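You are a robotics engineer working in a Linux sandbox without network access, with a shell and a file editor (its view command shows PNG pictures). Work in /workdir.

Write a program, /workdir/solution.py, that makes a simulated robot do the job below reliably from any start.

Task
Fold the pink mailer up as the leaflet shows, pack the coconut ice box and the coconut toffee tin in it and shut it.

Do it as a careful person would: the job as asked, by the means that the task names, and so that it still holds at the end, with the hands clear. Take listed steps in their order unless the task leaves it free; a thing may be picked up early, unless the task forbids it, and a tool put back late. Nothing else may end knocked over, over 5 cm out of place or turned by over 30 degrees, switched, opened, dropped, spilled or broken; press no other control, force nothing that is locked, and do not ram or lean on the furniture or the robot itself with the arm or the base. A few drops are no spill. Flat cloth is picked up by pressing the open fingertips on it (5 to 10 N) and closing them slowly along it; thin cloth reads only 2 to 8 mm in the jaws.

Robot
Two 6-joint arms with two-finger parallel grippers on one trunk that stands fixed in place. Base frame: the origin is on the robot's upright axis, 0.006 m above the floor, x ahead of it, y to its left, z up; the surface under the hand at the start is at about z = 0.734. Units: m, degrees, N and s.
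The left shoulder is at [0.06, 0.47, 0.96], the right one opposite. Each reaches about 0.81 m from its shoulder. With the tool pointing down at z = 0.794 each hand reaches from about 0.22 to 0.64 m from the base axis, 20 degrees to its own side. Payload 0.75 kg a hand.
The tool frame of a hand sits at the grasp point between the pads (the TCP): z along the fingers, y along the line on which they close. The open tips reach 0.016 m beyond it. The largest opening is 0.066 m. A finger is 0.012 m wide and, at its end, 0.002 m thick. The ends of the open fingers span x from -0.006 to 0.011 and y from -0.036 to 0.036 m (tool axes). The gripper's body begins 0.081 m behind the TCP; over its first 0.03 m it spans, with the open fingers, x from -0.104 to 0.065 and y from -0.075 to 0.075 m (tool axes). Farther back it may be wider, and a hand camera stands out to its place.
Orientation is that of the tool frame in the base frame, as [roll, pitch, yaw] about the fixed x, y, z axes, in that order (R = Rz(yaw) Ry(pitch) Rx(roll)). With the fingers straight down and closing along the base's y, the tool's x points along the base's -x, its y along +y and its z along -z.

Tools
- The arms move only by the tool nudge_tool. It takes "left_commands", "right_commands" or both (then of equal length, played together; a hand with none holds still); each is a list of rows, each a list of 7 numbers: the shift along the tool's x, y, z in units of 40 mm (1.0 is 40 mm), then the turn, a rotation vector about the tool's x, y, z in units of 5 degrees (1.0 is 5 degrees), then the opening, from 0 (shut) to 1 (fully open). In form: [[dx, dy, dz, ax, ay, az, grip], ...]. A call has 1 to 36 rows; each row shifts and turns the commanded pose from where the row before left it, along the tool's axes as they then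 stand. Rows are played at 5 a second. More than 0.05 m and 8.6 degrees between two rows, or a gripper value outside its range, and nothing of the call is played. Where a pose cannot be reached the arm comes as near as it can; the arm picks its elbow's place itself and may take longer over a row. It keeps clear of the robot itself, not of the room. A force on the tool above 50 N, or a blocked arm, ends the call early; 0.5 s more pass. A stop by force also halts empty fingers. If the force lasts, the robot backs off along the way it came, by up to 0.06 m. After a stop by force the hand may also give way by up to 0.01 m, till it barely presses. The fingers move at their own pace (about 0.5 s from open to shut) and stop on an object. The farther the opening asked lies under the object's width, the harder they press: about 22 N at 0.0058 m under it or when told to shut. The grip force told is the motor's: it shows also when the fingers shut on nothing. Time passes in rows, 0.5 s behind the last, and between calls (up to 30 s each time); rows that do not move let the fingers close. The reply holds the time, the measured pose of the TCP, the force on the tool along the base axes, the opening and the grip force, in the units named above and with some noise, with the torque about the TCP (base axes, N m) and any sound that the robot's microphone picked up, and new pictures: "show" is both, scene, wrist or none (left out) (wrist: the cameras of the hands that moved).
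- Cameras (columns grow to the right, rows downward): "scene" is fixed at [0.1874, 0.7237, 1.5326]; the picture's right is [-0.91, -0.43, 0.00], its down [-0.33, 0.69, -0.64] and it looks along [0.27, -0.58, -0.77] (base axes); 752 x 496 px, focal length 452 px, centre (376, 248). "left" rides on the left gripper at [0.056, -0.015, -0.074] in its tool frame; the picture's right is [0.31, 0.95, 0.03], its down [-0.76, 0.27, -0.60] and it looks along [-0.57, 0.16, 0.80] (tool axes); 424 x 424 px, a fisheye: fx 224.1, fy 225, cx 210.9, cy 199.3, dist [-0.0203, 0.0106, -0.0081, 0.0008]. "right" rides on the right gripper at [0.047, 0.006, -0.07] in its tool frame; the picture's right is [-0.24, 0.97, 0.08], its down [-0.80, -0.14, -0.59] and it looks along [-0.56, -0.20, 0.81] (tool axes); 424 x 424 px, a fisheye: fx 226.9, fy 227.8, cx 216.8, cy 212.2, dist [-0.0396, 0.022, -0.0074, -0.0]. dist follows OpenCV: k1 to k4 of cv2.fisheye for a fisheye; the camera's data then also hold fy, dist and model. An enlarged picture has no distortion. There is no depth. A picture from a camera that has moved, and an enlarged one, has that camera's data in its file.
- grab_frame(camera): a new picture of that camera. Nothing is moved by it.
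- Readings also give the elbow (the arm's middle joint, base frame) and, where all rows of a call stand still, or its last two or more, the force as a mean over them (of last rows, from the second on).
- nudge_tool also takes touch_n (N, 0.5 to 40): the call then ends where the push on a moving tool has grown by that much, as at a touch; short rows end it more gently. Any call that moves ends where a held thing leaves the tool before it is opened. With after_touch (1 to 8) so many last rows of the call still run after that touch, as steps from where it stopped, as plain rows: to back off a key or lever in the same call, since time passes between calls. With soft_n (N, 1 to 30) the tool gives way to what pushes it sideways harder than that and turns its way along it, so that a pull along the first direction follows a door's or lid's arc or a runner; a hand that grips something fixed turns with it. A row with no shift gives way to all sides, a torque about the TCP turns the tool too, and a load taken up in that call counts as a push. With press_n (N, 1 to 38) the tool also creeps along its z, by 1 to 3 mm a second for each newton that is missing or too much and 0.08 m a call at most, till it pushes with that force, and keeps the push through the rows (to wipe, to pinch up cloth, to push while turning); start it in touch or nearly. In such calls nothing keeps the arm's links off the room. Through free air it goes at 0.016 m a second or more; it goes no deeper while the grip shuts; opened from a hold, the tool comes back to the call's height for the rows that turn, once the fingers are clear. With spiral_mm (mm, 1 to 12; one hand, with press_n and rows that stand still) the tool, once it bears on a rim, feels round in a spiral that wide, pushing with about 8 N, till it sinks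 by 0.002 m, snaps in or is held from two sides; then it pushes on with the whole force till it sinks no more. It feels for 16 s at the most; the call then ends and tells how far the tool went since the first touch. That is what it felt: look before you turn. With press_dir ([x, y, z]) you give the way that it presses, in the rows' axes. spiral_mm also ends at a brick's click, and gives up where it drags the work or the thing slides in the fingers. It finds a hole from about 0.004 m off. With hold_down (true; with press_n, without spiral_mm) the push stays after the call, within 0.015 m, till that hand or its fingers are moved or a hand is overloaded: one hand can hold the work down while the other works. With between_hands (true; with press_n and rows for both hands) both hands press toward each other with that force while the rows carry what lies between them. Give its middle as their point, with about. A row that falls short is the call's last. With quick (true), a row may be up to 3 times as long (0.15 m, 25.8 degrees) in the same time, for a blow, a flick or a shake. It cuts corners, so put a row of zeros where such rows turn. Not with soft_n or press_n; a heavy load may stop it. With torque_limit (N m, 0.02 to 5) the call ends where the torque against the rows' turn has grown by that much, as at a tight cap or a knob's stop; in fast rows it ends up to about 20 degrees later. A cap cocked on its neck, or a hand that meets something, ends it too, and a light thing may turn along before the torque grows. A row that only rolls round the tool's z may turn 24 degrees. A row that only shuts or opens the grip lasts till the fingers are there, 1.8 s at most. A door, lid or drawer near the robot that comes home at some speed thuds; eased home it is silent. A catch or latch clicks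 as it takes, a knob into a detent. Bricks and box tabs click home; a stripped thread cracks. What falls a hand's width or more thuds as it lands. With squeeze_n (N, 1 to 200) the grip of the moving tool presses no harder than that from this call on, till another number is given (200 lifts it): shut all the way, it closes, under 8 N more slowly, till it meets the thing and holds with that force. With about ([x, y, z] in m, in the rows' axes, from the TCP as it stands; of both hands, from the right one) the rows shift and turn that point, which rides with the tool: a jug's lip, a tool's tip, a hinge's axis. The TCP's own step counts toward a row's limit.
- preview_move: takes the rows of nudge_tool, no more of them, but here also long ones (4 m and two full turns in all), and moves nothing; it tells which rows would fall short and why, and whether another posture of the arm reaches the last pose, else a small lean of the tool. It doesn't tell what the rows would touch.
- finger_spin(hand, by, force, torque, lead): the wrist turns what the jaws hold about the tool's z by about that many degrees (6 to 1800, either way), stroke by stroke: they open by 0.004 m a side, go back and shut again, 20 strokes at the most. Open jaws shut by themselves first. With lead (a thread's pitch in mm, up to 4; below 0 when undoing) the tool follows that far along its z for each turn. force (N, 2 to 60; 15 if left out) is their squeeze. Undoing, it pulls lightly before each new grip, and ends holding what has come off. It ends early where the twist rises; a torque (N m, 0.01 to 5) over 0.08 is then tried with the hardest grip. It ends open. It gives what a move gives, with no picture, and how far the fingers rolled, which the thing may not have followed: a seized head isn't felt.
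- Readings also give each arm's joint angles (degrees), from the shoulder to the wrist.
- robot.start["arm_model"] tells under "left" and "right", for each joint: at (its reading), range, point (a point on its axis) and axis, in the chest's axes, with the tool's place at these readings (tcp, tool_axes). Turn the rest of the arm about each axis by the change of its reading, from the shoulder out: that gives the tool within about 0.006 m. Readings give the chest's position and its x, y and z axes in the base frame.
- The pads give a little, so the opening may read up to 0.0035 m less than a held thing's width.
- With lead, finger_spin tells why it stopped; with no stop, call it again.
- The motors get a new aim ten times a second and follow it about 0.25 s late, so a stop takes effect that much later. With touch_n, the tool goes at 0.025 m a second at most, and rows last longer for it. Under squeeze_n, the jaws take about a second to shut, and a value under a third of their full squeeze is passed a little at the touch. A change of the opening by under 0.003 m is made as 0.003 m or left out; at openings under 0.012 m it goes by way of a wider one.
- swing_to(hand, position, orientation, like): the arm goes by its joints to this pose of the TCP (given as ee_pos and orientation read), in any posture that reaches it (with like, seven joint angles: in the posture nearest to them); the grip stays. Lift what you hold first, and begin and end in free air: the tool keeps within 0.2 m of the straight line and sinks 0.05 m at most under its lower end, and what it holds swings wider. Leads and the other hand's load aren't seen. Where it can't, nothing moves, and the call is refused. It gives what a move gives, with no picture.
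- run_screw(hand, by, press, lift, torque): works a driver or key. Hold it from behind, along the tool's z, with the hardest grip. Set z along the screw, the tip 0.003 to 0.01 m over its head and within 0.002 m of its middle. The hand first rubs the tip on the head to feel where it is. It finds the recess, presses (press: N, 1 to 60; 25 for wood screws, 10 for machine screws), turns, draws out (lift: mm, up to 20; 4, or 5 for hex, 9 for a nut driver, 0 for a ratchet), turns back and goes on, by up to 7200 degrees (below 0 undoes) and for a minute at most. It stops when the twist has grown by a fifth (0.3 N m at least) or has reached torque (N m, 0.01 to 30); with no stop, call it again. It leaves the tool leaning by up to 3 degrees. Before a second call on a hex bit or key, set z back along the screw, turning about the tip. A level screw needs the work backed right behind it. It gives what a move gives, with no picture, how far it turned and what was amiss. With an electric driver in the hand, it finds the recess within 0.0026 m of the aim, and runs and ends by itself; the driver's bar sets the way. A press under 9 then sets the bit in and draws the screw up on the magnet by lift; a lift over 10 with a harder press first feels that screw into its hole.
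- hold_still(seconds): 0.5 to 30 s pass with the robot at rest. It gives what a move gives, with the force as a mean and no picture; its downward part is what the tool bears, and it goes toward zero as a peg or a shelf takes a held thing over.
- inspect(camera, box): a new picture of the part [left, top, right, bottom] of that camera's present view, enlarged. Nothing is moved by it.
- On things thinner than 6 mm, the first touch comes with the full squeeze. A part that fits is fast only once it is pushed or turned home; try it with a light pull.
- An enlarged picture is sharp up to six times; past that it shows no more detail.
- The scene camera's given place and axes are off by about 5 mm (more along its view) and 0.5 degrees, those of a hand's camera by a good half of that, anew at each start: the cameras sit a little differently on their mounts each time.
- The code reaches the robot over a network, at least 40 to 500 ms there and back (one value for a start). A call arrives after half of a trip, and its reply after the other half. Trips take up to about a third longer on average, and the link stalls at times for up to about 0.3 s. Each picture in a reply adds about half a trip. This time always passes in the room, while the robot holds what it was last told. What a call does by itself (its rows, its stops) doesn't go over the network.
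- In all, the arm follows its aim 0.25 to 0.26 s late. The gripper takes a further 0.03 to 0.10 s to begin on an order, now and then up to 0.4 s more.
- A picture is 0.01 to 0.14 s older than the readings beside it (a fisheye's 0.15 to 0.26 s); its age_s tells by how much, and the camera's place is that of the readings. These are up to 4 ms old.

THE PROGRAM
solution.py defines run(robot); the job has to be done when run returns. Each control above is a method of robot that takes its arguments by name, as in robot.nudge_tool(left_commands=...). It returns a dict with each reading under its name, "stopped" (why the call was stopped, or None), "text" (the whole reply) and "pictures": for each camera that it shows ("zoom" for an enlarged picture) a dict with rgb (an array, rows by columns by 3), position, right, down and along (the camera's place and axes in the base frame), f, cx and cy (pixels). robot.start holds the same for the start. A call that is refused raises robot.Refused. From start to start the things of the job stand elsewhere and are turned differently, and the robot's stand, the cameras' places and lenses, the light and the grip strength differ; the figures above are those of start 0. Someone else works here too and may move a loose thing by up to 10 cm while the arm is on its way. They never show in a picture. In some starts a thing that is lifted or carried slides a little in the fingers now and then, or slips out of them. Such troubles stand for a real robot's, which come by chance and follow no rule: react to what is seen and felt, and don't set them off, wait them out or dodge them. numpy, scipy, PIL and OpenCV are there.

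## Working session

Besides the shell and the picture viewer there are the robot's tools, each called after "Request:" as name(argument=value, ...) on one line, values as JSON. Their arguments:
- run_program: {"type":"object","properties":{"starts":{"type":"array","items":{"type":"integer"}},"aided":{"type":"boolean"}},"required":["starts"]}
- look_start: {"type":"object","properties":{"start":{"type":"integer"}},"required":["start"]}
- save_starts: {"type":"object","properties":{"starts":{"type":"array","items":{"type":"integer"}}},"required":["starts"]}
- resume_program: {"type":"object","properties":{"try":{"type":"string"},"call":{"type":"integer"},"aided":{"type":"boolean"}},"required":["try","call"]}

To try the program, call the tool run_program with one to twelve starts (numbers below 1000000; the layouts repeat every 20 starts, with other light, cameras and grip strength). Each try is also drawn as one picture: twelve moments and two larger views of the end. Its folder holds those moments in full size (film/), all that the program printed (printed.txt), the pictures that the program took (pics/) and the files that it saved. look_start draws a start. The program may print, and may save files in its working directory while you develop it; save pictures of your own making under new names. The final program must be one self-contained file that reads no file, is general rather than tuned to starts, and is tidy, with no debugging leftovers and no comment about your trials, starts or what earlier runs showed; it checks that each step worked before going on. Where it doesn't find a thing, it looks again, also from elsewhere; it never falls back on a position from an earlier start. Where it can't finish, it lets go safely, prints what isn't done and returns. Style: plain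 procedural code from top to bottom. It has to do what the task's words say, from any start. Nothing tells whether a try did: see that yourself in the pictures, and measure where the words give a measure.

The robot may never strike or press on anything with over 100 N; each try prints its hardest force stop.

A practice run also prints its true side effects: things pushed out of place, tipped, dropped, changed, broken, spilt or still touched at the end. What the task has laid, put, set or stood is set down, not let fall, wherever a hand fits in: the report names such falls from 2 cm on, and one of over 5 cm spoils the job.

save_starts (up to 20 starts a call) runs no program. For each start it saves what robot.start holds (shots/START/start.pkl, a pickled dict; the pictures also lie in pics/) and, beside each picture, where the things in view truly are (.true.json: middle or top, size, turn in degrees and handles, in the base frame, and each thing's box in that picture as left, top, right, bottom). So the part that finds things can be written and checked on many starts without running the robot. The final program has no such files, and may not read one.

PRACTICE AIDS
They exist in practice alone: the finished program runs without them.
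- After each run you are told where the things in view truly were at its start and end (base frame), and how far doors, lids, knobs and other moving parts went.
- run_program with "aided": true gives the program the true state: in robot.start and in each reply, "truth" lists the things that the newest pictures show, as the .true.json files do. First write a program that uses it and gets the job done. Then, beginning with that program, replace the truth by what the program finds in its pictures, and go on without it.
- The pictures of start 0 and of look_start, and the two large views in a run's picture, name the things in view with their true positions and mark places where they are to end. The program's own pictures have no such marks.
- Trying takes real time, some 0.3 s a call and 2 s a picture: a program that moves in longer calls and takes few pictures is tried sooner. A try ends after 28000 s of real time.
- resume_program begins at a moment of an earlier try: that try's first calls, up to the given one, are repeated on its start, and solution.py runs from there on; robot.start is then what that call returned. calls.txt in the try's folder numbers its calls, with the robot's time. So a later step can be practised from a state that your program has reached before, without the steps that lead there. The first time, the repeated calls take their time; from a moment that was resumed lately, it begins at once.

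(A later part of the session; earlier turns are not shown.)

```bash
cd /workdir && sed -n 471,930p solution.py
```

```text
    i, best = np.arange(len(pixels)), np.argmax(drop * fair, 1)
    k = np.clip(best, 1, drop.shape[1] - 2)
    before, peak, after = drop[i, k - 1], drop[i, k], drop[i, k + 1]
    found = (peak > 0.07) & fair[i, k] & (k == best) & (peak >= before) & (peak >= after)
    light = sample(picture['light'], lines) + 0.05
    glare = 0.8 * np.log(light[i, k + 12] / light[i, k])        # blur moves a change of colour to the darker side
    return steps[6:-6][k] + 0.25 * (before - after) / np.minimum(before + after - 2 * peak, -1e-6) + glare, found


def fit_outline(picture, colour, outline, spread, reaches):
    """Vary a shape within `spread` until its outline lies on the colour's edges.

    outline(x) picks the pieces that show at x and gives a function for their places. The result is x,
    the fit's normal matrix, the number of pieces that lie on an edge and their share of those in view.
    """
    x, free = np.zeros(len(spread)), np.eye(len(spread))[np.flatnonzero(spread)]
    for reach in reaches:
        pieces = outline(x)
        pixels, normals = on_screen(picture, pieces(x))
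        if len(pixels) < 15:
            return x, None, 0, 0
        distance, found = colour_edges(picture, colour, pixels, normals, reach)
        edges, usual = pixels + distance[:, None] * normals, max(reach / 6, 0.7)

        def misfit(y):
            across = ((on_screen(picture, pieces(y @ free))[0] - edges) * normals).sum(1)[found] / usual
            return np.r_[usual * np.sign(across) * np.sqrt(np.log1p(across ** 2)), y / (free @ spread)]

        fit = least_squares(misfit, free @ x, x_scale=free @ spread, max_nfev=15, ftol=1e-3)
        x = fit.x @ free
    count = (np.abs(fit.fun[:found.sum()]) < 0.85).sum()
    in_view = sample(picture['usable'][colour], (pixels + 3 * normals)[None]) > 0.9
    return x, fit.jac.T @ fit.jac, count, count / max(in_view.sum(), 1)


def silhouette(picture, mailer, folds, zoom):
    """The mailer's mask in a picture, and the rims of the faces that it shows, clockwise as seen."""
    eye = apply(inv(mailer), picture['pose'][:3, 3])
    inside = np.array([(eye - m[:3, 3]) @ m[:3, 2] > BOARD / 2 for m in panel_poses(folds).values()])
    rims = np.where(inside[RIM_PANEL, None, None], RIM + (0, 0, BOARD), RIM[:, ::-1] + (0, 0, 0.7))
    corners = np.int32(16 * zoom * seen(picture, apply(mailer, folded(folds, rims)[:, 0])))
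    mask = np.zeros(zoom * np.array(picture['rgb'].shape[:2]), np.uint8)
    for panel in range(len(PANELS)):
        cv2.fillPoly(mask, [corners[RIM_PANEL == panel]], 1, shift=4)
    return mask, rims


def mailer_outline(picture, mailer, folds):
    """The pieces of the blank that make the mailer's outline in a picture, and their panels."""
    mask, rims = silhouette(picture, mailer, folds, 3)
    pixels, normals = on_screen(picture, apply(mailer, folded(folds, rims)))
    across = sample(mask, 3 * (pixels[:, None] + np.array([[-2.5], [0.7], [2], [4]]) * normals[:, None]))
    outer = (across == (1, 0, 0, 0)).all(1)
    return rims[outer], RIM_PANEL[outer]


def search_mailer(picture, mailer, folds, reach, turns, height=70):
    pieces = folded(folds, *mailer_outline(picture, mailer, folds))
    pieces = pieces[pieces[:, 0, 2] < height]
    return search(picture, 'pink', mailer, pieces, reach, turns, 7) if len(pieces) > 15 else mailer


def search_fold(picture, mailer, folds, panel):
    """The angle of a panel that explains the picture best; the expected one where that does not tell."""
    def score(angle):
        mask = silhouette(picture, mailer, {**folds, panel: angle}, 1)[0]
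        return (picture['votes']['pink'] * mask).sum() - 1.5 * abs(angle - folds.get(panel, 0))

    return max([folds.get(panel, 0), *range(0, 131, 5 if panel in ('back', 'lid') else 10)], key=score)


def fit_mailer(picture, mailer, folds, spread, slack, reaches):
    """Fit the mailer's pose within `spread` and its folds within `slack`; then as fit_outline."""
    def state(x):
        changes = dict(zip(slack, x[6:]))
        return mailer @ offset(x), {name: folds.get(name, 0) + changes.get(name, 0) for name in PANELS}

    def outline(x):
        pieces = mailer_outline(picture, *state(x))
        return lambda y: apply(state(y)[0], folded(state(y)[1], *pieces))

    x, *quality = fit_outline(picture, 'pink', outline, np.r_[spread, list(slack.values())], reaches)
    return (*state(x), *quality)


def track_mailer(picture, mailer, folds, loose):
    """The mailer's pose and folds in a picture, how many pieces of its outline bear them out, and their share."""
    fits, loose = [], [*loose] if folds.get('left outer') else ['back', *loose]
    for height in (70, 300, -np.inf):       # sought by its low parts, by all of it, or left where it is expected
        found, angles = search_mailer(picture, mailer, folds, 125, range(-20, 21, 5), height), dict(folds)
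        for panel in loose + loose if len(loose) > 1 else loose:        # twice, as they hang on each other
            angles[panel] = search_fold(picture, found, angles, panel)
        slack = {name: 15 if 'ear' in name else 5 if name in loose or folds.get(name) else 1.5
                 for name in list(PANELS)[1:]}
        found, angles, _, count, share = fit_mailer(picture, found, angles, (50, 50, 0, 1, 1, 30), slack, (12, 8, 5, 3))
        fits.append((level_pose((*found[:3, 3], heading(found))), angles, count, share))
        if share > 0.85:
            break
    return max(fits, key=lambda fit: fit[2] * fit[3])


def rounded(length, width, radius):
    """The clockwise outline of a rectangle with round corners."""
    return in_pieces([np.array(corner) * (length / 2 - radius, width / 2 - radius) + (radius * cos(a), radius * sin(a))
                      for k, corner in enumerate(((1, 1), (1, -1), (-1, -1), (-1, 1)))
                      for a in (np.arange(85, 0, -10) if radius else np.zeros(1)) - 90 * k], 5)


# colour, outline of the top, how far that colour runs down the sides, usual width, turns that look different
SHAPES = {'ice box': ('teal', rounded(90, 48, 0), 19, 48, range(0, 180, 9)),
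          'toffee tin': ('pale', rounded(51, 51, 25.5), 0, 55.5, [0]),
          'tray': ('dark', rounded(200, 150, 18), 5, 150, range(0, 180, 9))}


def fit_thing(picture, name, near, reach):
    """The likeliest place of a sweet or the tray, with its top at the height of `near` and within `reach` of it."""
    colour, top, depth, width, turns = SHAPES[name]
    frame = search(picture, colour, pose(near), top - (0, 0, depth / 2), reach, turns, 5 + width // 25)

    def sized(pieces, x):
        return apply(frame @ offset(x), pieces * (1 + x[6] + x[7], 1 + x[6], 1))

    def outline(x):
        eye = apply(inv(frame @ offset(x)), picture['pose'][:3, 3])
        side_shows = np.cross(top[:, 1] - top[:, 0], eye - top[:, 0])[:, 2] > 0
        return lambda y: sized(top - side_shows[:, None, None] * (0, 0, depth), y)

    oblong = len(turns) > 1
    spread = np.array([20, 20, 0, 0, 0, 20 * oblong, 0.1, 0.05 * oblong])
    x, _, count, share = fit_outline(picture, colour, outline, spread, (12, 8, 5, 3))
    if count < 0.55 * len(top) or share < 0.65 or np.abs(x[6:]).max() > 0.18:
        return None
    return dict(top=apply(frame, x[:3]), turn=heading(frame @ offset(x)), width=width * (1 + x[6]),
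                outline=sized(top[:, 0], x), shown=count / len(top))


def find_thing(picture, name, near, *reaches):
    fits = [fit_thing(picture, name, near, reach) for reach in reaches]
    return max(filter(None, fits), key=lambda thing: thing['shown'], default=None)


# ---------------------------------------------------------------- moves in the mailer's frame

def at(point, axes, gap=0.0, finger=0):
    """A waypoint: the tips' middle, or the inner edge of one fingertip (+1, -1), at a point of the mailer."""
    return pose(np.asarray(point, float) - axes @ (3, finger * gap / 2, TIP), axes), gap


def shifted(waypoint, u=0.0, v=0.0, z=0.0):
    return pose((u, v, z)) @ waypoint[0], waypoint[1]


def opened(waypoint, gap):
    return waypoint[0], gap


def on(panel, point, folds):
    return apply(panel_poses(folds)[panel], point)


def carried(waypoint, panel, folds):
    """A waypoint on the flat blank, taken along by a panel."""
    return panel_poses(folds)[panel] @ waypoint[0], waypoint[1]


def sided(side, waypoint):
    """A waypoint on the mailer's left, mirrored if it is meant for the right."""
    flip = np.diag([1, SIDES[side], 1, 1])
    return flip @ waypoint[0] @ flip, waypoint[1]


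def ended(end, waypoint):
    """A waypoint at the mailer's back, mirrored if it is meant for the front."""
    return np.diag([ENDS[end], 1, 1, 1]) @ waypoint[0] @ np.diag([1, ENDS[end], 1, 1]), waypoint[1]


def here(hand):
    """The waypoint that the hand was last sent to."""
    return inv(world['mailer']) @ forward(arms[hand], arms[hand]['q'])[0], arms[hand]['gap']


def distance_to(goal):
    """How far the mailer is from a pose; a degree counts as 3 mm."""
    return norm(twist(world['mailer'], goal) * (1, 1, 1, 3, 3, 3))


def missed(hand, waypoint):
    """How far the fingertips are from a waypoint."""
    return apply(inv(world['mailer']) @ true_tool(hand), (3, 0, TIP)) - apply(waypoint[0], (3, 0, TIP))


def posture(hand, waypoint, flipped=False):
    """Joint angles for a waypoint, with the elbow up and the wrist bent the usual or the other way."""
    arm, goal = arms[hand], world['mailer'] @ waypoint[0]
    tool, _, p = forward(arm, np.zeros(6))
    wrist = apply(goal @ inv(tool), p[4]) - p[1]
    upper, fore = p[2] - p[1], norm(p[4] - p[2])
    span = min(norm(wrist), norm(upper) + fore - 1)
    bend = np.arccos(span / (norm(upper) + fore)) / RAD
    crank = np.arctan2(upper[0], upper[2]) / RAD
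    way = np.sign(arm['axis'][0, 2])
    q = np.array([way * np.arctan2(wrist[1], wrist[0]) / RAD, np.arccos(unit(wrist)[2]) / RAD - bend - crank,
                  2 * bend + crank, 0, 0, 0])
    turn = Rotation.from_matrix(forward(arm, q)[0][:3, :3].T @ goal[:3, :3])
    q[3:] = turn.as_euler('ZYZ', degrees=True) * (way, 1, way)
    if flipped:
        q[3:] = q[3] % 360 - 180, -q[4], q[5] % 360 - 180
    return inverse(arm, goal, q)


def line_path(hand, waypoints, step, turn=6.0, start=None):
    """Rows along straight lines of the fingertips through the waypoints."""
    arm, reach = arms[hand], pose((0, 0, TIP))
    q, gap = start or (arm['q'], arm['gap'])
    last, rows = forward(arm, q)[0] @ reach, []
    for tool, end_gap in waypoints:
        there = world['mailer'] @ tool @ reach
        way = twist(last, there)
        n = int(max(norm(way[:3]) / step, norm(way[3:]) / turn, abs(end_gap - gap) / 22) - 1e-3) + 1
        for k in range(1, n + 1):
            new = inverse(arm, blend(last, there, k / n) @ inv(reach), q)[0]
            parts = int(np.abs(new - q).max() / 11) + 1
            rows += [(q + (new - q) * j / parts, gap + (end_gap - gap) * k / n) for j in range(1, parts + 1)]
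            q = new
        last, gap = there, end_gap
    return rows


def bulk(arm, q):
    """Centres of the balls that stand for the hand and the forearm."""
    tool, _, p = forward(arm, q)
    return np.vstack([apply(tool, HAND_BALLS[:, :3]), p[4] + np.outer((0.2, 0.4), p[2] - p[4])])


def awkwardness(arm, q, obstacles):
    """How near a posture comes to a straight wrist, where the arm loses its way, to the deck or to obstacles."""
    centres = np.array([bulk(arm, q), bulk(arm, q - arm['zero'])])      # the robot shuns its deck by its readings
    space = norm(np.maximum(centres[..., ::2] - DECK, 0), axis=2).min(0)
    if len(obstacles):
        space = np.minimum(space, norm(centres[0, :, None] - obstacles, axis=2).min(1))
    return max(16 - abs(q[4]), 0) + max(12 - (space - [*HAND_BALLS[:, 3], 40, 40]).min(), 0)


def best_posture(hand, waypoints, obstacles=()):
    """The posture for the first waypoint from which the arm follows the others best, and how badly it does."""
    arm, options = arms[hand], []
    for flipped in (False, True):
        first, miss = posture(hand, waypoints[0], flipped)
        q, worst = first, norm(miss) + awkwardness(arm, first, obstacles)
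        for waypoint in waypoints[1:]:
            rows = line_path(hand, [waypoint], 30, 15, (q, waypoint[1]))
            q = rows[-1][0]
            worst = max(worst, norm(twist(forward(arm, q)[0], world['mailer'] @ waypoint[0])),
                        *[awkwardness(arm, row[0], obstacles) for row in rows])
        options.append((worst + 0.002 * np.abs(first - arm['q']).sum() + 0.3 * flipped, first, worst))
    return min(options, key=lambda option: option[0])[1:]


def approach(hand, *waypoints):
    """Swing to the first waypoint; the wrist is turned over well away from the work."""
    arm = arms[hand]
    q = best_posture(hand, waypoints)[0]
    if q[4] * arm['q'][4] < 0 or np.abs(q - arm['q'])[3:].max() > 110:
        swing(hand, np.r_[PARK[:3], arm['q'][3:]])
        swing(hand, np.r_[PARK[:3], q[3:]])
    swing(hand, q)


def move(hand, *waypoints, step=15.0, **options):
    play({hand: line_path(hand, waypoints, step)}, **options)


def go_and_open(hand, waypoint):
    approach(hand, waypoint)
    if arms[hand]['gap'] < JAW:
        play({hand: [(arms[hand]['q'], JAW)] * 2})


def park(hand):
    swing(hand, np.r_[PARK[:3], arms[hand]['q'][3:]])
    swing(hand, PARK)


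def withdraw(hand):
    """Let go of whatever the hand touches and take it out of the way."""
    arm = arms[hand]
    arm['hold'] = None
    tool = inv(world['mailer']) @ true_tool(hand)
    if tool[2, 3] < 260:
        free = shifted((tool, JAW), z=3)
        eased, back = opened(free, min(arm['width'] + 10, JAW)), shifted(free, *(-65 * tool[:3, 2]))
        for waypoint in (eased, free, back, shifted(back, z=np.clip(230 - back[0][2, 3], 0, 130))):
            try:
                move(hand, waypoint, waypoint, step=10, squeeze_n=200)
            except RuntimeError:
                continue
    park(hand)


def pressing(hand, force, gap, rows=4):
    """Rows that build up a force (N, the mailer's axes) on what the fingers touch."""
    arm = arms[hand]
    q = true_joints(arm)
    torque = forward(arm, q)[1][:3].T @ world['mailer'][:3, :3] @ force / RAD / 1000
    return [(q + GIVE * torque * k / rows, gap) for k in range(1, rows + 1)]


# ---------------------------------------------------------------- looking

SPOTS = np.array([(400, 180), (330, 330), (480, 0), (300, 130), (400, -180)])   # where a hand looks; y to its side
VIEWS = np.array([[-20, 0, 110, 45, 30, 70], [-20, 15, 125, 80, 35, 140], [-10, 45, 45, 45, 85, 115],
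                  [15, 50, 45, -30, 85, 95], [15, 40, 45, -40, 100, -45], [15, 5, 120, -60, 30, -90],
                  [-15, 50, 40, 40, 90, -125], [-15, 20, 105, 50, 85, -20]], float)
FROM_ABOVE = at((-60, 135, 180), lean(135, 27, 45), JAW)
FROM_FRONT = at((-70, 60, 195), lean(170, 27, 80), JAW)
FROM_SIDE = at((-50, 135, 165), lean(145, 44, 55), JAW)


def spots(hand):
    return [np.array([x, y * SIDES[hand], world['mailer'][2, 3]]) for x, y in SPOTS]


def survey(hand, point):
    """A picture from high above a point of the table."""
    away = arms[hand]['point'][0] - point
    toward = np.arctan2(away[1], away[0]) / RAD
    axes = lean(toward, np.clip((norm(away[:2]) - 370) / 9, 0, 38), toward - 90)
    view = inv(world['mailer']) @ pose(point + 270 * axes[:, 2] / axes[2, 2], axes), JAW
    go_and_open(hand, view)
    return hand_picture(hand)


def solve_calibration():
    """Joint zeros and camera mounts that make all views agree on where the blank lies; gives what is left over."""
    spread = np.array([1.3, 0.5, 0.6, 3.2, 1.2, 3, 2, 2, 3.5, 0.25, 0.25, 0.25])

    def misfit(x):
        out = []
        for k, arm in enumerate(arms.values()):
            y = x[12 * k:12 * k + 12]
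            out.append(y / spread)
            for view in arm['views']:
                camera = forward(arm, view['read'] + y[:6])[0] @ arm['camera'] @ offset(y[6:12])
                out.append(view['weight'] @ twist(np.eye(4), inv(camera) @ level_pose(x[24:]) @ inv(view['blank'])))
        return np.hstack(out)

    x = np.hstack([np.r_[arm['zero'], arm['mount']] for arm in arms.values()]
                  + [world['mailer'][:3, 3], heading(world['mailer'])])
    fit = least_squares(misfit, x, method='lm', xtol=1e-5, ftol=1e-4)
    for k, arm in enumerate(arms.values()):
        set_calibration(arm, fit.x[12 * k:12 * k + 12])
    world['mailer'] = level_pose(fit.x[24:])
    return fit.fun.std()


def set_calibration(arm, values):
    arm.update(q=arm['q'] + values[:6] - arm['zero'], zero=values[:6], mount=values[6:])


def add_view(hand, picture, guess, reach, turns):
    """Add a view of the flat blank to the calibration, if the blank is found in it."""
    arm = arms[hand]
    blank = search_mailer(picture, guess, {}, reach, turns)
    blank, _, normal_matrix, count, share = fit_mailer(picture, blank, {}, (40, 40, 40, 9, 9, 9), {}, (20, 12, 8, 5, 4))
    if count < 100 or share < 0.6:
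        return False
    blank = inv(picture['pose']) @ blank
    turn = blank[:3, :3]
    to_camera = np.block([[turn, skew(blank[:3, 3]) @ turn * RAD], [0 * turn, turn]])
    doubt = to_camera @ inv(normal_matrix) @ to_camera.T + np.diag([0.3, 0.3, 0.3, 0.08, 0.08, 0.08]) ** 2
    arm['views'].append(dict(read=arm['read'], blank=blank, weight=np.linalg.cholesky(inv(doubt)).T,
                             tints=picture['tints']))
    solve_calibration()
    return True


def find_blank():
    for hand in HANDS:
        for spot in spots(hand):
            if add_view(hand, survey(hand, spot), pose(spot), 250, range(-180, 180, 6)):
                return
        park(hand)
    raise RuntimeError('the flat mailer is not to be seen')


def calibrate():
    """Find the flat mailer, and from many views of it how far each joint is from its reading."""
    for arm in arms.values():
        arm.update(views=[], tints=None)
        set_calibration(arm, np.zeros(12))
    world['mailer'] = pose((0, 0, ROUGH_TABLE))
    find_blank()
    for hand in sorted(HANDS, key=lambda hand: not arms[hand]['views']):
        arm = arms[hand]
        if not arm['views']:
            add_view(hand, survey(hand, world['mailer'][:3, 3]), world['mailer'], 70, range(-15, 16, 5))
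        middle = apply(world['mailer'], (60, 0, 0)) - arm['point'][0]
        waist = min(np.arctan2(abs(middle[1]), middle[0]) / RAD, 54)
        for view in VIEWS:
            swing(hand, view + (waist, 0, 0, 0, 0, 0))
            add_view(hand, hand_picture(hand), world['mailer'], 50, range(-15, 16, 5))
        swing(hand, PARK)
        check(len(arm['views']) >= 6, f'the {hand} camera saw too little of the mailer')
        arm['tints'] = np.median([view['tints'] for view in arm['views']], 0)
    check(solve_calibration() < 1.8, 'the views of the mailer disagree')


def locate(name):
    """Find the tray or a sweet: first where it was last seen, then all over the table."""
    known = [world[thing]['top'] for thing in (name, 'tray') if thing in world]
    for spot in known + spots('right'):
        spot = np.r_[spot[:2], world['mailer'][2, 3] + (TRAY_RIM if name == 'tray' else TRAY_FLOOR + SWEET_HEIGHT)]
        thing = find_thing(survey('right', spot), name, spot, 35, 100, 220)
        if thing and thing['shown'] < 0.85:
            thing = find_thing(survey('right', thing['top']), name, thing['top'], 60)
        if thing:
            world[name] = thing
            return
    raise RuntimeError(f'the {name} is not to be seen')


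def look(hand, *loose, view=FROM_ABOVE):
    """Measure where the mailer lies and give its folds; `loose` panels may be far from where they are expected."""
    for attempt in range(5):
        go_and_open(hand, sided(hand, shifted(view, z=20 * attempt)))
        mailer, folds, count, share = track_mailer(hand_picture(hand), world['mailer'], world['folds'], loose)
        if count > 60 and share > (0.6 if attempt else 0.75):
            moved, world['mailer'] = distance_to(mailer), mailer
            if moved < 45:
                return folds
        else:
            loose = [name for name in list(PANELS)[1:] if OTHER[hand] not in name]
    raise RuntimeError('the mailer does not look as expected')


def glance(hand):
    """Correct the mailer's place by what a hand's camera sees from where it is; tells whether it saw enough."""
    picture, expected, folds = hand_picture(hand), world['mailer'], world['folds']
    fits = [fit_mailer(picture, guess, folds, (6, 6, 0, 0, 0, 3), dict.fromkeys(folds, 5), (20, 14, 9, 6, 4))
            for guess in (expected, search_mailer(picture, expected, folds, 28, range(-12, 13, 3)))]
    mailer, _, _, count, share = max(fits, key=lambda fit: fit[3] * fit[4] - 0.1 * distance_to(fit[0]))
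    if count > 25 and share > 0.5:
        world['mailer'] = mailer
    return world['mailer'] is mailer


# ---------------------------------------------------------------- moving the mailer

# Where the mailer is brought for each part of the job, so that the arms reach it well: x, y, turn and least x.
FOR_BACK_WALL = (350, 110, -3, 295)
FOR_FRONT_WALL = (425, 100, -19, 395)
FOR_LEFT_EARS = (392, 70, 2, 372)
FOR_RIGHT_EARS = (385, 70, 4, 362)
FOR_SIDES = (385, 60, 3, 350)
FOR_PACKING = (345, 52, 5, 325)
FOR_SHUTTING = (390, 80, 5, 360)


def mailer_at(x, y, turn):
    return level_pose((x, y, world['mailer'][2, 3], turn))
```

```bash
cd /workdir && sed -n 931,1330p solution.py
```

```text
def outside(name, points):
    """How far points are outside the rectangle round a thing, seen from above."""
    frame = inv(level_pose((*world[name]['top'], world[name]['turn'])))
    return (np.abs(apply(frame, points)) - apply(frame, world[name]['outline']).max(0))[..., :2].max(-1)


def free_place(x, y, turn, least_x):
    """The pose nearest to this one that the mailer can slide to without meeting the tray."""
    rim = folded(world['folds'])[:, 0]
    rim, options = rim[rim[:, 2] < 30], []
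    for dx in np.linspace(0, least_x - x, 4):
        for dy in range(0, 137, 8):
            goal = mailer_at(x + dx, y + dy, turn)
            way = [blend(world['mailer'], goal, share) for share in (0.4, 0.7, 1)]
            space = min(outside('tray', apply(m, rim)).min() for m in way)
            options.append((np.hypot(2 * dx, dy) + 30 * max(6 - space, 0), goal))
    return min(options, key=lambda option: option[0])[1]


def route_to(goal, waypoint, parts=4):
    """The way of a hand that holds the mailer at this waypoint and slides it to the goal."""
    return [(inv(world['mailer']) @ blend(world['mailer'], goal, k / parts) @ waypoint[0], waypoint[1])
            for k in range(1, parts + 1)]


def workable_place(place, hand, waypoints):
    """A free place, as much farther from the robot as it takes for a hand to follow these waypoints there."""
    x, y, turn, least_x = place
    goals = [free_place(x + more, y, turn, least_x + more) for more in (0, 8, 16, 24, 32)]
    return min(goals, key=lambda goal: max(best_posture(hand, [route_to(goal, w)[-1] for w in waypoints])[1], 2))


def carry(goal, *hands):
    parts = int(distance_to(goal) / 8) + 1
    play({hand: [line_path(hand, [waypoint], 40)[-1] for waypoint in route_to(goal, here(hand), parts)]
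          for hand in hands})
    world['mailer'] = goal


def slot_grip(way, tilt, aside=0.0, gap=58.0, z=0.0):
    """A corner of each fingertip in one of the floor's two left slots."""
    return at((0, 77.3 - 4 * way + aside, 2.2 + z), lean(90 * way, tilt, 180), gap)


def shift_blank(goal, aside):
    options = [(way, tilt) for tilt in (35, 42) for way in (1, -1)]
    way, tilt = min(options, key=lambda option: round(best_posture(
        'left', [slot_grip(*option, z=50), slot_grip(*option), *route_to(goal, slot_grip(*option))])[1]))
    grip = slot_grip(way, tilt, aside)
    approach('left', shifted(grip, z=50), grip, *route_to(goal, grip))
    move('left', shifted(grip, z=12))
    move('left', shifted(grip, z=1), step=3)
    rows = pressing('left', (0, 0, -3), grip[1], 2)
    play({'left': rows + [(rows[-1][0], gap) for gap in (52, 46, 40, 29, 29)]})
    move('left', shifted(opened(grip, 29), z=6), step=2)
    if arms['left']['width'] > 32:
        carry(goal, 'left')
    move('left', shifted(opened(grip, 50), z=6), shifted(opened(grip, 50), z=6), shifted(grip, z=50))


# ---------------------------------------------------------------- folding

def pin(z):
    turn = max(5 - heading(world['mailer']), 0)
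    return at((0, -140, BOARD + z), lean(turn - 90, 33, turn + 180), 56)


def pin_blank():
    """The right hand presses the right outer wall on the table."""
    approach('right', shifted(pin(90), v=-40), pin(0))
    move('right', pin(16), step=25)
    move('right', pin(0), step=4)
    play({'right': pressing('right', (0, 0, -9), 56)})


def unpin_blank():
    move('right', pin(2), pin(20), step=6)
    move('right', opened(shifted(pin(90), v=-80), JAW), step=25)


def ear_edge(end, angle, depth):
    point = on('left back ear', (82 * ENDS[end], 132.5 - depth, 0), {'left back ear': angle})
    return at(point, lean(90, 15, 90), JAW, 1)


def ear_grip(end, wall, ear, gap=0.0, v=106):
    flat = at((86, v, BOARD / 2), lean(64, 90, 64), gap)
    return ended(end, carried(flat, 'left back ear', {'back': wall, 'left back ear': ear}))


def lift_ear(end, depth):
    """A fingertip feels for the table, presses on the ear's cut edge and drags it upright."""
    start = ear_edge(end, 0, -7)
    approach('left', shifted(start, v=50, z=80), start, ear_edge(end, 90, 0))
    move('left', shifted(start, z=12), step=25)
    move('left', shifted(start, z=-4), step=3)
    table = missed('left', start)[2]
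    move('left', shifted(start, z=table + 0.8), shifted(ear_edge(end, 0, depth), z=table + 0.8), step=3)
    move('left', *[ear_edge(end, angle, depth - angle / 30) for angle in range(10, 91, 10)], step=4)
    move('left', ear_edge(end, 70, -10), ear_edge(end, 45, -25), ear_edge(end, 45, -70), step=20)


def wall_flip(end):
    return [ear_grip(end, wall, np.interp(wall, (0, 40, 90, 125, 152), (55, 40, 0, -18, -41)))
            for wall in range(0, 161, 10)]


def grip_ear(end, wall, ear, *then):
    before = ear_grip(end, wall, ear, 44, 150)
    approach('left', shifted(before, v=50, z=50), before, *then)
    move('left', before, ear_grip(end, wall, ear, 44), ear_grip(end, wall, ear))
    check(arms['left']['width'] > 1, 'the ear is not in the jaws')


def raise_wall(end, wall, ear):
    """Take the wall by its ear and fold it far enough over for it to spring back upright."""
    over = wall_flip(end)
    rest = over[int(max(wall + 5, 0) // 10):]
    grip_ear(end, wall, ear + 5, *rest[::3])
    move('left', *rest, step=6)
    wait(12)
    move('left', *over[:8:-1], step=6)
    check(arms['left']['width'] > 1, 'the ear slipped out of the jaws')


def release_ear(end):
    out = ear_grip(end, 90, 0, 30, 170)
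    move('left', ear_grip(end, 90, 0, 30), out, opened(shifted(out, v=20, z=60), JAW), step=20)


def wall_grip(side, gap=0.0, back=0.0):
    axes = lean(90, 30, 180)
    return sided(side, at((-56.5, 38, 45) - back * axes[:, 2], axes, gap))


def grip_front_wall(side):
    approach(side, shifted(wall_grip(side, 50, 90), v=40 * SIDES[side]), wall_grip(side))
    move(side, wall_grip(side, 50, 35), step=25)
    move(side, wall_grip(side, 50), wall_grip(side), step=10)


def release_front_wall(side):
    move(side, wall_grip(side, 30), wall_grip(side, 30, 40), shifted(wall_grip(side, JAW, 90), v=60 * SIDES[side]),
         step=25)


def ear_push(side, end, angle):
    """One fingertip on the outside of a standing ear; at the front the other finger backs the wall.

    Where no hand holds the wall, the fingertip rises at first, lest the ear's corner wedge on the card below.
    """
    ear = 'left ' + end + ' ear'
    if end == 'back':
        u = np.interp(angle, (-10, 70, 168), (85, 99, 86))
        return sided(side, at(on(ear, (u, 118, -3), {end: 88, ear: angle}), lean(110, 57, -70)))
    u = np.interp(angle, (-5, 65, 100, 135), (80, 88, 88, 83)) if side == 'left' else 83
    point = on(ear, (-u, 120, 0), {end: 90, ear: angle})
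    behind = np.interp(angle, (100, 135), (73, 58.5))
    return sided(side, at(point, lean(90, 55, 0), max(behind + point[0], 0), 1))


def ear_sweep(side, end):
    """The way of a hand that comes round behind an ear and folds it far over."""
    sweep = [ear_push(side, end, angle) for angle in np.linspace(-30, 168 if end == 'back' else 160, 12)]
    start = shifted(sweep[0], u=28 if end == 'back' else -16)
    return [shifted(start, v=70 * SIDES[side], z=30), start, *sweep]


def fold_ear(side, end):
    beside, start, *sweep = ear_sweep(side, end)
    approach(side, beside, *sweep[::4])
    move(side, start, step=25)
    move(side, *sweep, step=7)
    wait(5)
    short = norm(missed(side, sweep[-1]))
    move(side, *sweep[:7:-1], shifted(sweep[8], u=8 * ENDS[end], v=70 * SIDES[side], z=50), step=12)
    check(short < 14, 'the ear jammed')


def square_back_wall(side):
    """Folding its ears leans the back wall outward; a push behind the lid's wing stands it up again."""
    push, out = sided(side, at((72, 105, 120), lean(110, 57, -70))), 50 * SIDES[side]
    behind = shifted(push, u=88, z=-12)
    approach(side, shifted(push, u=-30, v=out), shifted(behind, v=out), behind, push)
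    move(side, shifted(behind, v=out), behind, step=25)
    move(side, push, push, push, push, step=8)
    move(side, shifted(push, u=12), shifted(push, u=12, v=out), shifted(push, u=-50, v=1.4 * out), step=20)


def tilted(side, waypoint, angle):
    """A waypoint taken along as this side of the mailer is tipped up."""
    s = SIDES[side]
    return pose((0, -214 * s, 0), rot((s, 0, 0), angle)) @ pose((0, 214 * s, 0)) @ waypoint[0], waypoint[1]


def side_axes(outward, forward):
    return rot((0, -1, 0), forward) @ lean(90, outward, 90)


def side_edge(side, angle):
    edge = on('left inner', (0, 214.3, 0), {'left outer': angle})
    return sided(side, at(edge + (0, 1, -np.interp(angle, (65, 90), (26, 19))), side_axes(24, 0)))


def side_push(side, roll, radius, outward, forward):
    """One fingertip on the inner wall, the other finger behind the outer wall."""
    top = min(0.8 * roll, 90)
    point = on('left inner', (0, 153.3 + radius, 0), {'left outer': 90, 'left top': top, 'left inner': roll - top})
    across, up = 86.5 - point[1], 65 - point[2]
    gap = across / cos(outward) if outward > 0 else across * cos(outward) - min(up, 25) * sin(outward)
    return sided(side, at(point, side_axes(outward, forward), gap, -1))


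def side_roll(side):
    return [side_push(side, *key) for key in ((115, 50, 10, 28), (135, 54, 0, 28), (148, 57, -8, 27),
                                              (157, 57, -11, 27))]


def side_pinch(side, v, z, outward, gap=0.0):
    return sided(side, at((0, v, z), side_axes(outward, 27), gap))


def raise_side(side, goal):
    """The other hand tips the mailer, so that a finger gets under the walls; they are to be rolled at `goal`."""
    other, s = OTHER[side], SIDES[side]
    rise = [side_edge(side, angle) for angle in (40, 52, 65, 78, 90)]
    later = [route_to(goal, waypoint)[-1] for waypoint in (rise[-1], *side_roll(side))]
    approach(side, shifted(rise[0], v=60 * s, z=30), *rise, *later)
    move(other, tilted(side, wall_grip(other), 11), step=6)
    move(side, shifted(rise[0], v=35 * s, z=-14), shifted(rise[0], v=22 * s, z=-14))
    play({other: line_path(other, [wall_grip(other)], 3.4), side: line_path(side, rise[:1], 2.6)})
    move(side, *rise[1:], step=8)


def bend_side(side):
    """Push the upright inner wall over until it lies level."""
    slanted, level = opened(side_push(side, 60, 46, 19, 20), JAW), opened(side_push(side, 90, 47, 16, 27), JAW)
    move(side, side_push(side, 30, 44, 22, 10), slanted, level, step=6)
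    for _ in range(2):
        if missed(side, level)[2] > 11:     # the outer finger has landed on the wall, which thus stands farther out
            move(side, slanted, step=6)
            world['mailer'] = world['mailer'] @ pose((0, 4 * SIDES[side], 0))
            move(side, slanted, level, step=6)
    check(missed(side, level)[2] < 11, f'a finger landed on the {side} wall')


def regain_side(side):
    """Gather a side that has sprung half open: one finger stands it upright, then the other comes down on it."""
    upright = sided(side, at((0, 84, 52), side_axes(36, 14), 60, 1))
    behind = shifted(upright, v=66 * SIDES[side], z=-14)
    approach(side, shifted(behind, v=62 * SIDES[side], z=30), behind, upright, *side_roll(side))
    move(side, behind)
    move(side, upright, side_push(side, 95, 32, 20, 18), step=6)


def roll_side(side):
    """Roll the inner wall over the ears and down, and pinch it against the outer wall."""
    roll = side_roll(side)
    move(side, opened(roll[0], 62), *roll[1:], step=4)
    wait(6)
    for _ in range(4):
        high = np.clip(missed(side, roll[3])[2], 0, 9)
        move(side, shifted(roll[3], z=high), side_pinch(side, 82, 16 + high, -11), step=4)
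        if arms[side]['width'] < 15:
            break
        move(side, roll[3], roll[2], roll[2], roll[3], step=4)      # the tabs stick on the floor: hold it deeper


def catch_tabs(side):
    """Turning jaws draw the inner wall down; they are eased and turned again until its tabs click in."""
    clicks = world['clicks']
    for z, gap, turn in ((22, 15, 6), (36, 12.5, 1.5), (24, 13, 1.5)) * 4:
        if world['clicks'] > clicks or not 6 < arms[side]['width'] < 25:
            break
        upright, slanted = side_pinch(side, 80.5, z, 0), side_pinch(side, 91 - z / 6, z - 7, -18)
        eased = [opened(here(side), arms[side]['width'] + 4), opened(upright, gap), opened(upright, gap)]
        play({side: line_path(side, eased, 15, turn)})
        move(side, upright, upright, slanted, slanted)
    out = side_pinch(side, 82, 24, -6, 35)
    move(side, opened(here(side), 24), out, shifted(out, u=-25, v=-5 * SIDES[side], z=76), step=12)


def seat_side(side):
    top = sided(side, at((0, 78, 67), lean(180, 22, 0)))
    move(side, shifted(top, u=-25, v=20 * SIDES[side], z=35), shifted(top, z=10))
    move(side, top, step=3)
    play({side: pressing(side, (0, 0, -29), 0, 6)})
    move(side, top, shifted(top, z=20), shifted(top, u=-30, v=100 * SIDES[side], z=60))


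# ---------------------------------------------------------------- packing

def packing_route(name, toward, tilt):
    """Waypoints from the grip on a sweet, round the lid's wing, to its place on the mailer's floor."""
    sweet, into_mailer = world[name], inv(world['mailer'])
    top = apply(into_mailer, sweet['top'])
    grip = at(top - (0, 0, 10), lean(toward, tilt, toward - 90))
    s = 1 if name == 'ice box' else -1
    outer_edge = sum(world[each]['width'] for each in SWEETS) / 2 + 7
    slant = 0.7 * outer_edge - 28                   # keeps the outer finger off the side wall
    point = (2, outer_edge - sweet['width'], BOARD) + rot((1, 0, 0), slant) @ (0, sweet['width'] / 2, 9)
    point[1] = s * point[1] - 1.5
    level, slanted = [side_axes(angle, min(abs(tilt), 28)) @ rot_z(0 if tilt > 0 else 180) for angle in (0, -slant * s)]
    clear = np.array([0.6 * top[0], min(top[1], -290), 68])
    return [grip, shifted(grip, z=30), shifted(grip, *0.5 * (clear - top)[:2], 45), at(clear, lean(0, 0, 150)),
            at((-20, -230, 60), level), at((-20, -150, 60), level), at((-20, -150, 110), level),
            at((-20, 12 * s, 110), level), at((0, 18 * s, 80), level), at(point + (0, -s, 14), slanted),
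            at(point, slanted)]


def choose_grip(name):
    """The least awkward way to take a sweet: how awkward, the azimuth that the wrist leans toward, and its tilt."""
    sweet, options = world[name], []
    other = world[SWEETS[1 - SWEETS.index(name)]]
    rim = folded(world['folds'])[:, 0]
    card = apply(world['mailer'], rim[rim[:, 2] > 45][::2])
    turn = sweet['turn'] - heading(world['mailer'])
    for tilt in (-16, 28, 40):
        placing = best_posture('right', packing_route(name, 0, tilt)[4:])[1]
        for toward in range(0, 360, 30) if name == 'toffee tin' else (turn, turn + 180):
            route = packing_route(name, toward, tilt)
            fingers = apply(world['mailer'] @ route[0][0], [(3, 36, TIP), (3, -36, TIP)])
            space = norm(other['outline'][:, None, :2] - fingers[:, :2], axis=2).min()
            taking = best_posture('right', [shifted(route[0], z=70), *route[:5]], card)[1]
            options.append((taking + placing + 0.08 * abs(tilt) + 0.5 * max(22 - space, 0), toward, tilt))
    return min(options)


def hover_over(name):
    """Bring the right hand over a sweet and measure the sweet from there; gives the route for packing it."""
    for _ in range(4):
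        _, toward, tilt = choose_grip(name)
        route, expected = packing_route(name, toward, tilt), world[name]
        approach('right', shifted(route[0], z=165), *route[:5])
        move('right', shifted(opened(route[0], JAW), z=70), step=25)
        on_tray = outside('tray', expected['top']) < 0
        near = np.r_[expected['top'][:2], world['mailer'][2, 3] + SWEET_HEIGHT + on_tray * TRAY_FLOOR]
        sweet = find_thing(hand_picture('right'), name, near, 35, 110)
        check(sweet, f'the {name} is no longer where it was')
        world[name], turned = sweet, (sweet['turn'] - expected['turn'] + 90) % 180 - 90
        if norm(sweet['top'] - near) < 20 and abs(turned) < 10:
            return packing_route(name, toward + turned, tilt)
        move('right', shifted(here('right'), z=95), step=25)
    raise RuntimeError(f'the {name} does not stay in place')


def grip_sweet(name, route):
    wide = opened(route[0], min(world[name]['width'] + 12, JAW))
    for waypoint, step in ((shifted(wide, z=22), 15), (wide, 5)):
        move('right', waypoint, step=step)
        check(missed('right', waypoint)[2] < 5, f'the fingers do not get down round the {name}')
    move('right', route[0], route[0], squeeze_n=12)
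    move('right', route[1], step=8)
    check(abs(arms['right']['width'] - world[name]['width']) < 7, f'the {name} is not in the jaws')


def loosen():
    """Open the jaws little by little, so that they do not knock what lies beside them."""
    steps = [opened(here('right'), arms['right']['width'] + more) for more in (1, 1, 4.5, 4.5, 8, 8)]
    move('right', *steps)
    return steps[-1]


def lower_sweet(name, route):
    """Lower a sweet from above the mailer onto its floor."""
    for attempt in range(3):
        check(glance('right'), 'the mailer is no longer where it was')
        move('right', *route[8:10], step=8)
        if norm(missed('right', route[9])) < 6:
            move('right', route[10], step=3)
            short = missed('right', route[10])[2]
            if short < 8 + 2 * attempt:     # slid toward the back wall, it leaves room for the tuck flap
                move('right', *[shifted(route[10], u=u, z=max(short - 1, 0)) for u in (0, 5)], step=3)
                return
        move('right', route[9], route[8], route[7], step=8)
    raise RuntimeError(f'the {name} does not reach the floor')


def move_sweet(name):
    """Carry a sweet into the mailer; it is taken back if the way is blocked."""
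    route = hover_over(name)
    grip_sweet(name, route)
    try:
        for first, last in ((2, 6), (6, 8)):
            move('right', *route[first:last], step=18)
            check(norm(missed('right', route[last - 1])) < 12, f'the {name} met something on its way')
            check(arms['right']['width'] > 30, f'the {name} slipped out of the jaws')
        lower_sweet(name, route)
    except RuntimeError:
        if arms['right']['width'] > 30:
            nearest = min(range(1, 9), key=lambda k: norm(missed('right', route[k])))
            move('right', *route[nearest:0:-1])
            move('right', route[0], step=4)
            loosen()
        raise
    loose = loosen()
    world[name]['top'] = apply(world['mailer'], loose[0][:3, 3])
    move('right', shifted(loose, v=-0.2 * loose[0][1, 3], z=25), step=8)
```

```bash
cd /workdir && sed -n 1331,1714p solution.py
```

```text
    move('right', *[opened(waypoint, loose[1]) for waypoint in route[-3:-5:-1]], step=12)
    move('right', shifted(opened(here('right'), JAW), u=-20, v=-100, z=40), step=25, squeeze_n=200)


# ---------------------------------------------------------------- shutting

def tuck_grip(side, angle, gap=0.0, v=46):
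    flat = at((256, v, BOARD / 2), lean(90, 90, 90), gap)
    return sided(side, carried(flat, 'tuck', {'back': 89, 'tuck': angle}))


def crease_tuck(side):
    bend = [tuck_grip(side, angle) for angle in (0, 20, 40, 60, 80, 100, 118)]
    approach(side, tuck_grip(side, 0, 50, 150), *bend)
    move(side, tuck_grip(side, 0, 50, 80), step=25)
    move(side, tuck_grip(side, 0, 50), bend[0], step=10)
    move(side, *bend, step=6)
    move(side, *bend[:3:-1], tuck_grip(side, 62), step=6)
    move(side, tuck_grip(side, 62, 20), tuck_grip(side, 62, 20), tuck_grip(side, 62, 20, 170), step=20)


def wing_grip(side, angle, gap=0.0, v=106):
    """The jaws round the wing; they turn with it as far as the other hand leaves room."""
    point, turn = on('left wing', (180, v, 0), {'back': 89, 'left wing': angle}), min(angle, 65)
    return sided(side, at(point, lean(90 + turn, 72, turn), gap, 1))


def crease_wing(side, angle):
    """Bend the wing in the jaws at first; merely pushed, it would take the lid along and catch on the side wall."""
    bend = [wing_grip(side, each) for each in np.linspace(angle, 65, 5)]
    push = [wing_grip(side, each, 22) for each in (65, 82, 98, 115)]
    approach(side, opened(wing_grip(side, angle, v=190), 50), *bend, *push)
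    move(side, opened(wing_grip(side, angle, v=140), 50), step=25)
    move(side, opened(bend[0], 50), bend[0], step=10)
    move(side, *bend, step=6)
    move(side, *push, *push[::-1], step=5)
    move(side, opened(push[0], 50), opened(wing_grip(side, 60, v=170), 50), step=20)


def wing_push(side, angle):
    """One fingertip on the outside of the wing, the other finger behind the lid."""
    point = on('left wing', (179, 112, 0), {'back': 90, 'left wing': angle})
    behind = np.interp(angle, (118, 145), (78, 58.5))
    return sided(side, at(point, lean(90, 80, 0), max(behind - point[0], 0), -1))


def fold_wing(side):
    """Fold a wing just so far that it springs back square; leaning inward, it would land on a sweet."""
    sweep = [wing_push(side, angle) for angle in np.linspace(-20, 157, 12)]
    start, out = shifted(sweep[0], u=25), 80 * SIDES[side]
    approach(side, shifted(start, v=out, z=20), *sweep[::4])
    move(side, start, step=25)
    move(side, *sweep[:6], step=7)
    move(side, *sweep[6:], step=7)
    wait(5)
    move(side, *sweep[:5:-1], step=4)      # let back quickly, it would swing out beyond square
    move(side, shifted(sweep[6], u=8, v=out, z=20), step=20)


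def wall_top(side, z=67):
    return sided(side, at((0, 81, z), side_axes(38, 0)))


def pin_box(side):
    approach(side, shifted(wall_top(side, 110), v=70 * SIDES[side]), wall_top(side))
    move(side, wall_top(side, 77))
    move(side, wall_top(side, 66), step=3)
    play({side: pressing(side, (0, 0, -10), 0)})


def unpin_box(side):
    move(side, wall_top(side), wall_top(side, 80), shifted(wall_top(side, 120), v=90 * SIDES[side]))


def roof(lid, tuck, reach, forward, slack=0.0):
    """One fingertip on the outside of the tuck flap, the other finger on the back of the lid."""
    point = on('tuck', (229.7 + reach, 0, 0), {'back': 90, 'lid': lid, 'tuck': tuck})
    gap = (reach * sin(tuck) + 1.5 - 1.5 * cos(tuck)) / cos(lid - forward)
    return at(point, lean(180, forward, 0), gap + slack, -1)


def lid_top(lid, forward=25):
    return at(on('lid', (202, 0, 0), {'back': 90, 'lid': lid}), lean(180, forward, 0), JAW, 1)


def lead_tuck_in(hand, lid):
    """Pinch the tuck flap toward the lid and lead it in behind the front wall."""
    down = [roof(lid, tuck, reach, 0.55 * lid, slack) for tuck, reach, slack in
            ((40, 52, 30), (70, 44, 23), (90, 42, 22), (108, 42, 20), (108, 42, 2))]
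    over = [roof(*key) for key in ((10, 109, 41, 5), (20, 112, 40, 10), (30, 116, 39, 16), (40, 121, 38, 22),
                                   (55, 127, 37, 33), (71, 121, 32, 41)) if key[0] > lid]
    approach(hand, shifted(down[0], u=-30, v=110 * SIDES[hand], z=25), *down, *over, lid_top(70), lid_top(91))
    move(hand, shifted(down[0], z=15), step=25)
    move(hand, *down, step=7)
    move(hand, *over[:-1], step=7)
    move(hand, over[-1], step=5)
    check(missed(hand, over[-1])[2] < 8, 'the tuck flap does not go in')


def press_lid(hand, force):
    home = [lid_top(70), lid_top(80), lid_top(91, 20)]
    move(hand, *home, step=5)
    play({hand: pressing(hand, (0, 0, -force), JAW)})
    wait(10)
    short = missed(hand, home[-1])[2]
    move(hand, home[-1], shifted(home[-1], z=15), step=3)
    move(hand, shifted(home[-1], z=70), shifted(home[-1], v=150 * SIDES[hand], z=90), step=25)
    check(short < 1.5, 'the lid does not go home')


# ---------------------------------------------------------------- holding the mailer

def let_go(hand):
    hold, arms[hand]['hold'] = arms[hand]['hold'], None
    if hold == 'blank':
        unpin_blank()
    elif hold == 'front wall':
        release_front_wall(hand)
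    elif hold == 'side wall':
        unpin_box(hand)


def hold_blank(*loose):
    """The right hand holds the mailer down; gives the folds as the left camera then sees them."""
    before = world['mailer']
    if not arms['right']['hold']:
        pin_blank()
        arms['right']['hold'] = 'blank'
    folds = look('left', *loose)
    check(distance_to(before) < 22, 'the mailer has moved')
    return folds


def hold_front_wall(side):
    other = OTHER[side]
    if arms[side]['hold'] != 'front wall':
        if arms[other]['hold'] == 'front wall':
            let_go(other)
        look(side)
        grip_front_wall(side)
        arms[side]['hold'] = 'front wall'
        let_go(other)
    check(1 < arms[side]['width'] < 4.5, 'the front wall is not in the jaws')


def slide_to(side, place, *work):
    """Slide the mailer by its front wall to where the next work (hand, waypoints) can be done, and keep hold."""
    hold_front_wall(side)
    goal = workable_place(place, *work) if work else free_place(*place)
    if distance_to(goal) > 8:
        carry(goal, side)
        hold_front_wall(side)


# ---------------------------------------------------------------- the steps of the job

def find_tray():
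    locate('tray')
    park('right')


def lay_out_blank():
    look('left')
    x, y, turn, least_x = FOR_BACK_WALL
    farthest = world.setdefault('free up to', apply(world['mailer'], RIM)[..., 0].max())    # the leaflet is beyond
    goal = free_place(np.clip(farthest - 310, least_x + 3, x), y, turn, least_x)
    for aside in (0, -2, 2, 0, -3.5, 3.5):
        if distance_to(goal) < 25:
            return
        shift_blank(goal, aside)
        look('left')
    check(distance_to(goal) < 25, 'the flat mailer does not come along')


def stand_wall(end):
    ear = 'left ' + end + ' ear'
    for attempt in range(6):
        folds = look('left', end, ear)
        world['folds'].update({name: folds[name] * (abs(folds[name]) > 8) for name in (end, ear)})
        if folds[end] > 58:
            world['folds'].update({end: 88, ear: 0})
            return
        if not arms['right']['hold']:
            if not any(world['folds'].values()):
                lay_out_blank()
            folds = hold_blank(end, ear)
        if folds[end] + folds[ear] < 28:
            lift_ear(end, 8 + attempt)
            world['folds'][ear] = 42
        else:
            raise_wall(end, world['folds'][end], folds[ear])
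            world['folds'].update({end: 88, ear: 0})
            release_ear(end)
    raise RuntimeError(f'the {end} wall does not stand')


def make_room_in_front():
    """Draw the mailer away from the robot by the back wall's ear."""
    x, y, turn, least_x = FOR_FRONT_WALL
    let_go('right')
    for attempt in range(4):
        folds = look('left', 'left back ear')
        if best_posture('left', wall_flip('front')[::3])[1] < 8:
            return
        goal, grip = free_place(x, y, turn - 4 * attempt, least_x), ear_grip('back', 90, 0)
        grip_ear('back', folds['back'], folds['left back ear'], *route_to(goal, grip))
        move('left', grip)
        carry(goal, 'left')
        release_ear('back')
    raise RuntimeError('the mailer does not come along')


def turn_in_ear(side, end):
    ear = side + ' ' + end + ' ear'
    if side == 'right':
        slide_to('left', FOR_RIGHT_EARS, side, ear_sweep(side, 'front')[:3])
        look('right', ear)
    else:
        if not arms['right']['hold'] or end == 'front':
            slide_to('left', FOR_LEFT_EARS, side, ear_sweep(side, 'front')[:3])
            let_go('left')
            look('left')
        hold_blank()
    fold_ear(side, end)
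    world['folds'][ear] = 92
    check(look(side, ear)[ear] > 58, f'the {ear} sprang back')


def straighten_back_wall():
    hold_front_wall('left')
    square_back_wall('right')
    check(look('right')['back'] > 78, 'the back wall leans outward')


def lock_side(side):
    panels = [side + ' ' + name for name in ('outer', 'top', 'inner')]
    for _ in range(4):
        hold_front_wall(OTHER[side])
        angle = look(side, *panels)[side + ' outer']
        if angle > 78:
            return
        if angle < 35:
            world['folds'].update(zip(panels, (84, 9, 7)))
            goal = free_place(*FOR_SIDES)
            raise_side(side, goal)
            if distance_to(goal) > 25:
                carry(goal, *HANDS)
                glance(side)
                world['mailer'] = blend(goal, world['mailer'], 0.5)
            bend_side(side)
        else:
            regain_side(side)
        world['folds'].update(zip(panels, (90, 85, 95)))
        roll_side(side)
        catch_tabs(side)
    raise RuntimeError(f'the {side} wall springs open')


def press_side_home(side):
    hold_front_wall(OTHER[side])
    seat_side(side)
    check(look(side, side + ' outer')[side + ' outer'] > 82, f'the {side} wall sprang open')


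def stand_by_tray():
    slide_to('right', FOR_PACKING, 'right', [at((2, v, 12), side_axes(-v / 3, 28)) for v in (30, -30)])
    let_go('right')
    park('left')


def is_packed(name):
    return np.all(np.abs(apply(inv(world['mailer']), world[name]['outline'])[:, :2]) < (59, 78))


def pack(name):
    look('right')
    park('right')
    for thing in ('tray', *SWEETS[SWEETS.index(name):][::-1]):
        locate(thing)
    if not is_packed(name):
        move_sweet(name)
        look('right')
        locate(name)
    check(is_packed(name), f'the {name} is not in the mailer')


def bend_tuck():
    slide_to('left', FOR_SHUTTING)
    if look('right', 'tuck')['tuck'] < 40:
        crease_tuck('right')
    world['folds']['tuck'] = 58
    check(look('right', 'tuck')['tuck'] > 40, 'the tuck flap sprang back')


def turn_in_wing(side):
    wing = side + ' wing'
    hold_front_wall(OTHER[side])
    angle = look(side, wing)[wing]
    if angle < 45:
        crease_wing(side, angle)
    fold_wing(side)
    world['folds'][wing] = 90
    check(look(side, wing, view=FROM_FRONT)[wing] > 79, f'the {wing} sprang back')


def shut_mailer():
    let_go('right')
    look('right', 'lid', 'tuck')
    pin_box('right')
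    arms['right']['hold'] = 'side wall'
    folds = look('left', 'lid', 'tuck', view=FROM_SIDE if 'lid' in world['folds'] else FROM_ABOVE)
    tucked_in = folds['lid'] > 65 and folds['lid'] + folds['tuck'] > 160
    if tucked_in:
        approach('left', shifted(lid_top(70), z=70), lid_top(91))
    else:
        world['folds'].update(lid=40, tuck=65)
        lead_tuck_in('left', np.clip(folds['lid'], 0, 50) * (folds['lid'] > 10))
    world['folds'].update(lid=90, tuck=90)
    press_lid('left', 18 if tucked_in else 10)
    let_go('right')
    check(any(look(hand, 'lid', 'tuck', view=FROM_SIDE)['lid'] > 75 for hand in ('right', 'left')),
          'the lid sprang open')


STEPS = (('find the mailer', calibrate),
         ('find the tray', find_tray),
         ('stand the back wall up', stand_wall, 'back'),
         ('make room for the front wall', make_room_in_front),
         ('stand the front wall up', stand_wall, 'front'),
         ('fold the left front ear in', turn_in_ear, 'left', 'front'),
         ('fold the left back ear in', turn_in_ear, 'left', 'back'),
         ('fold the right front ear in', turn_in_ear, 'right', 'front'),
         ('fold the right back ear in', turn_in_ear, 'right', 'back'),
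         ('straighten the back wall', straighten_back_wall),
         ('fold the right walls', lock_side, 'right'),
         ('press the right walls home', press_side_home, 'right'),
         ('fold the left walls', lock_side, 'left'),
         ('press the left walls home', press_side_home, 'left'),
         ('set the mailer ready for packing', stand_by_tray),
         ('pack the coconut ice box', pack, 'ice box'),
         ('pack the coconut toffee tin', pack, 'toffee tin'),
         ('fold the tuck flap', bend_tuck),
         ('fold the right wing in', turn_in_wing, 'right'),
         ('fold the left wing in', turn_in_wing, 'left'),
         ('shut the lid', shut_mailer))


def carry_out(title, step, *arguments):
    """Do a step; after a mishap both hands let go and it is begun anew. Tells whether it got done."""
    for _ in range(6):
        try:
            step(*arguments)
            return True
        except (RuntimeError, ValueError, cv2.error, world['robot'].Refused) as trouble:
            print(f'Trouble at "{title}": {trouble}.')
            for hand in sorted(HANDS, key=lambda hand: arms[hand]['hold'] is not None):
                withdraw(hand)
    return False


def start_up(robot):
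    world.update(robot=robot, folds={}, clicks=0)
    for hand in HANDS:
        arms[hand] = make_arm(robot.start, hand)
        arms[hand]['camera'] = inv(read_pose(robot.start, hand)) @ told_camera(robot.start['pictures'][hand])
    take_readings(robot.start)
    for hand in HANDS:
        swing(hand, PARK)


def run(robot):
    done = 0
    try:
        start_up(robot)
        while done < len(STEPS) and carry_out(*STEPS[done]):
            done += 1
        for hand in HANDS:
            park(hand)
    except (RuntimeError, robot.Refused) as trouble:
        print(f'Stopped: {trouble}.')
    if done < len(STEPS):
        print('Not done: ' + '; '.join(step[0] for step in STEPS[done:]) + '.')
    else:
        print('The mailer is folded, packed and shut.')
```

```bash
cd /workdir && diff old/src_081/70_shut.py src/70_shut.py; ls runs | tail -12; cp -r src old/src_089; cp solution.py old/solution_v3.py
```

```text
082_start96
083_start95
084_start95
085_start104
085_start105
085_start106
085_start107
085_start108
085_start109
086_start106
087_start106
088_start106
```

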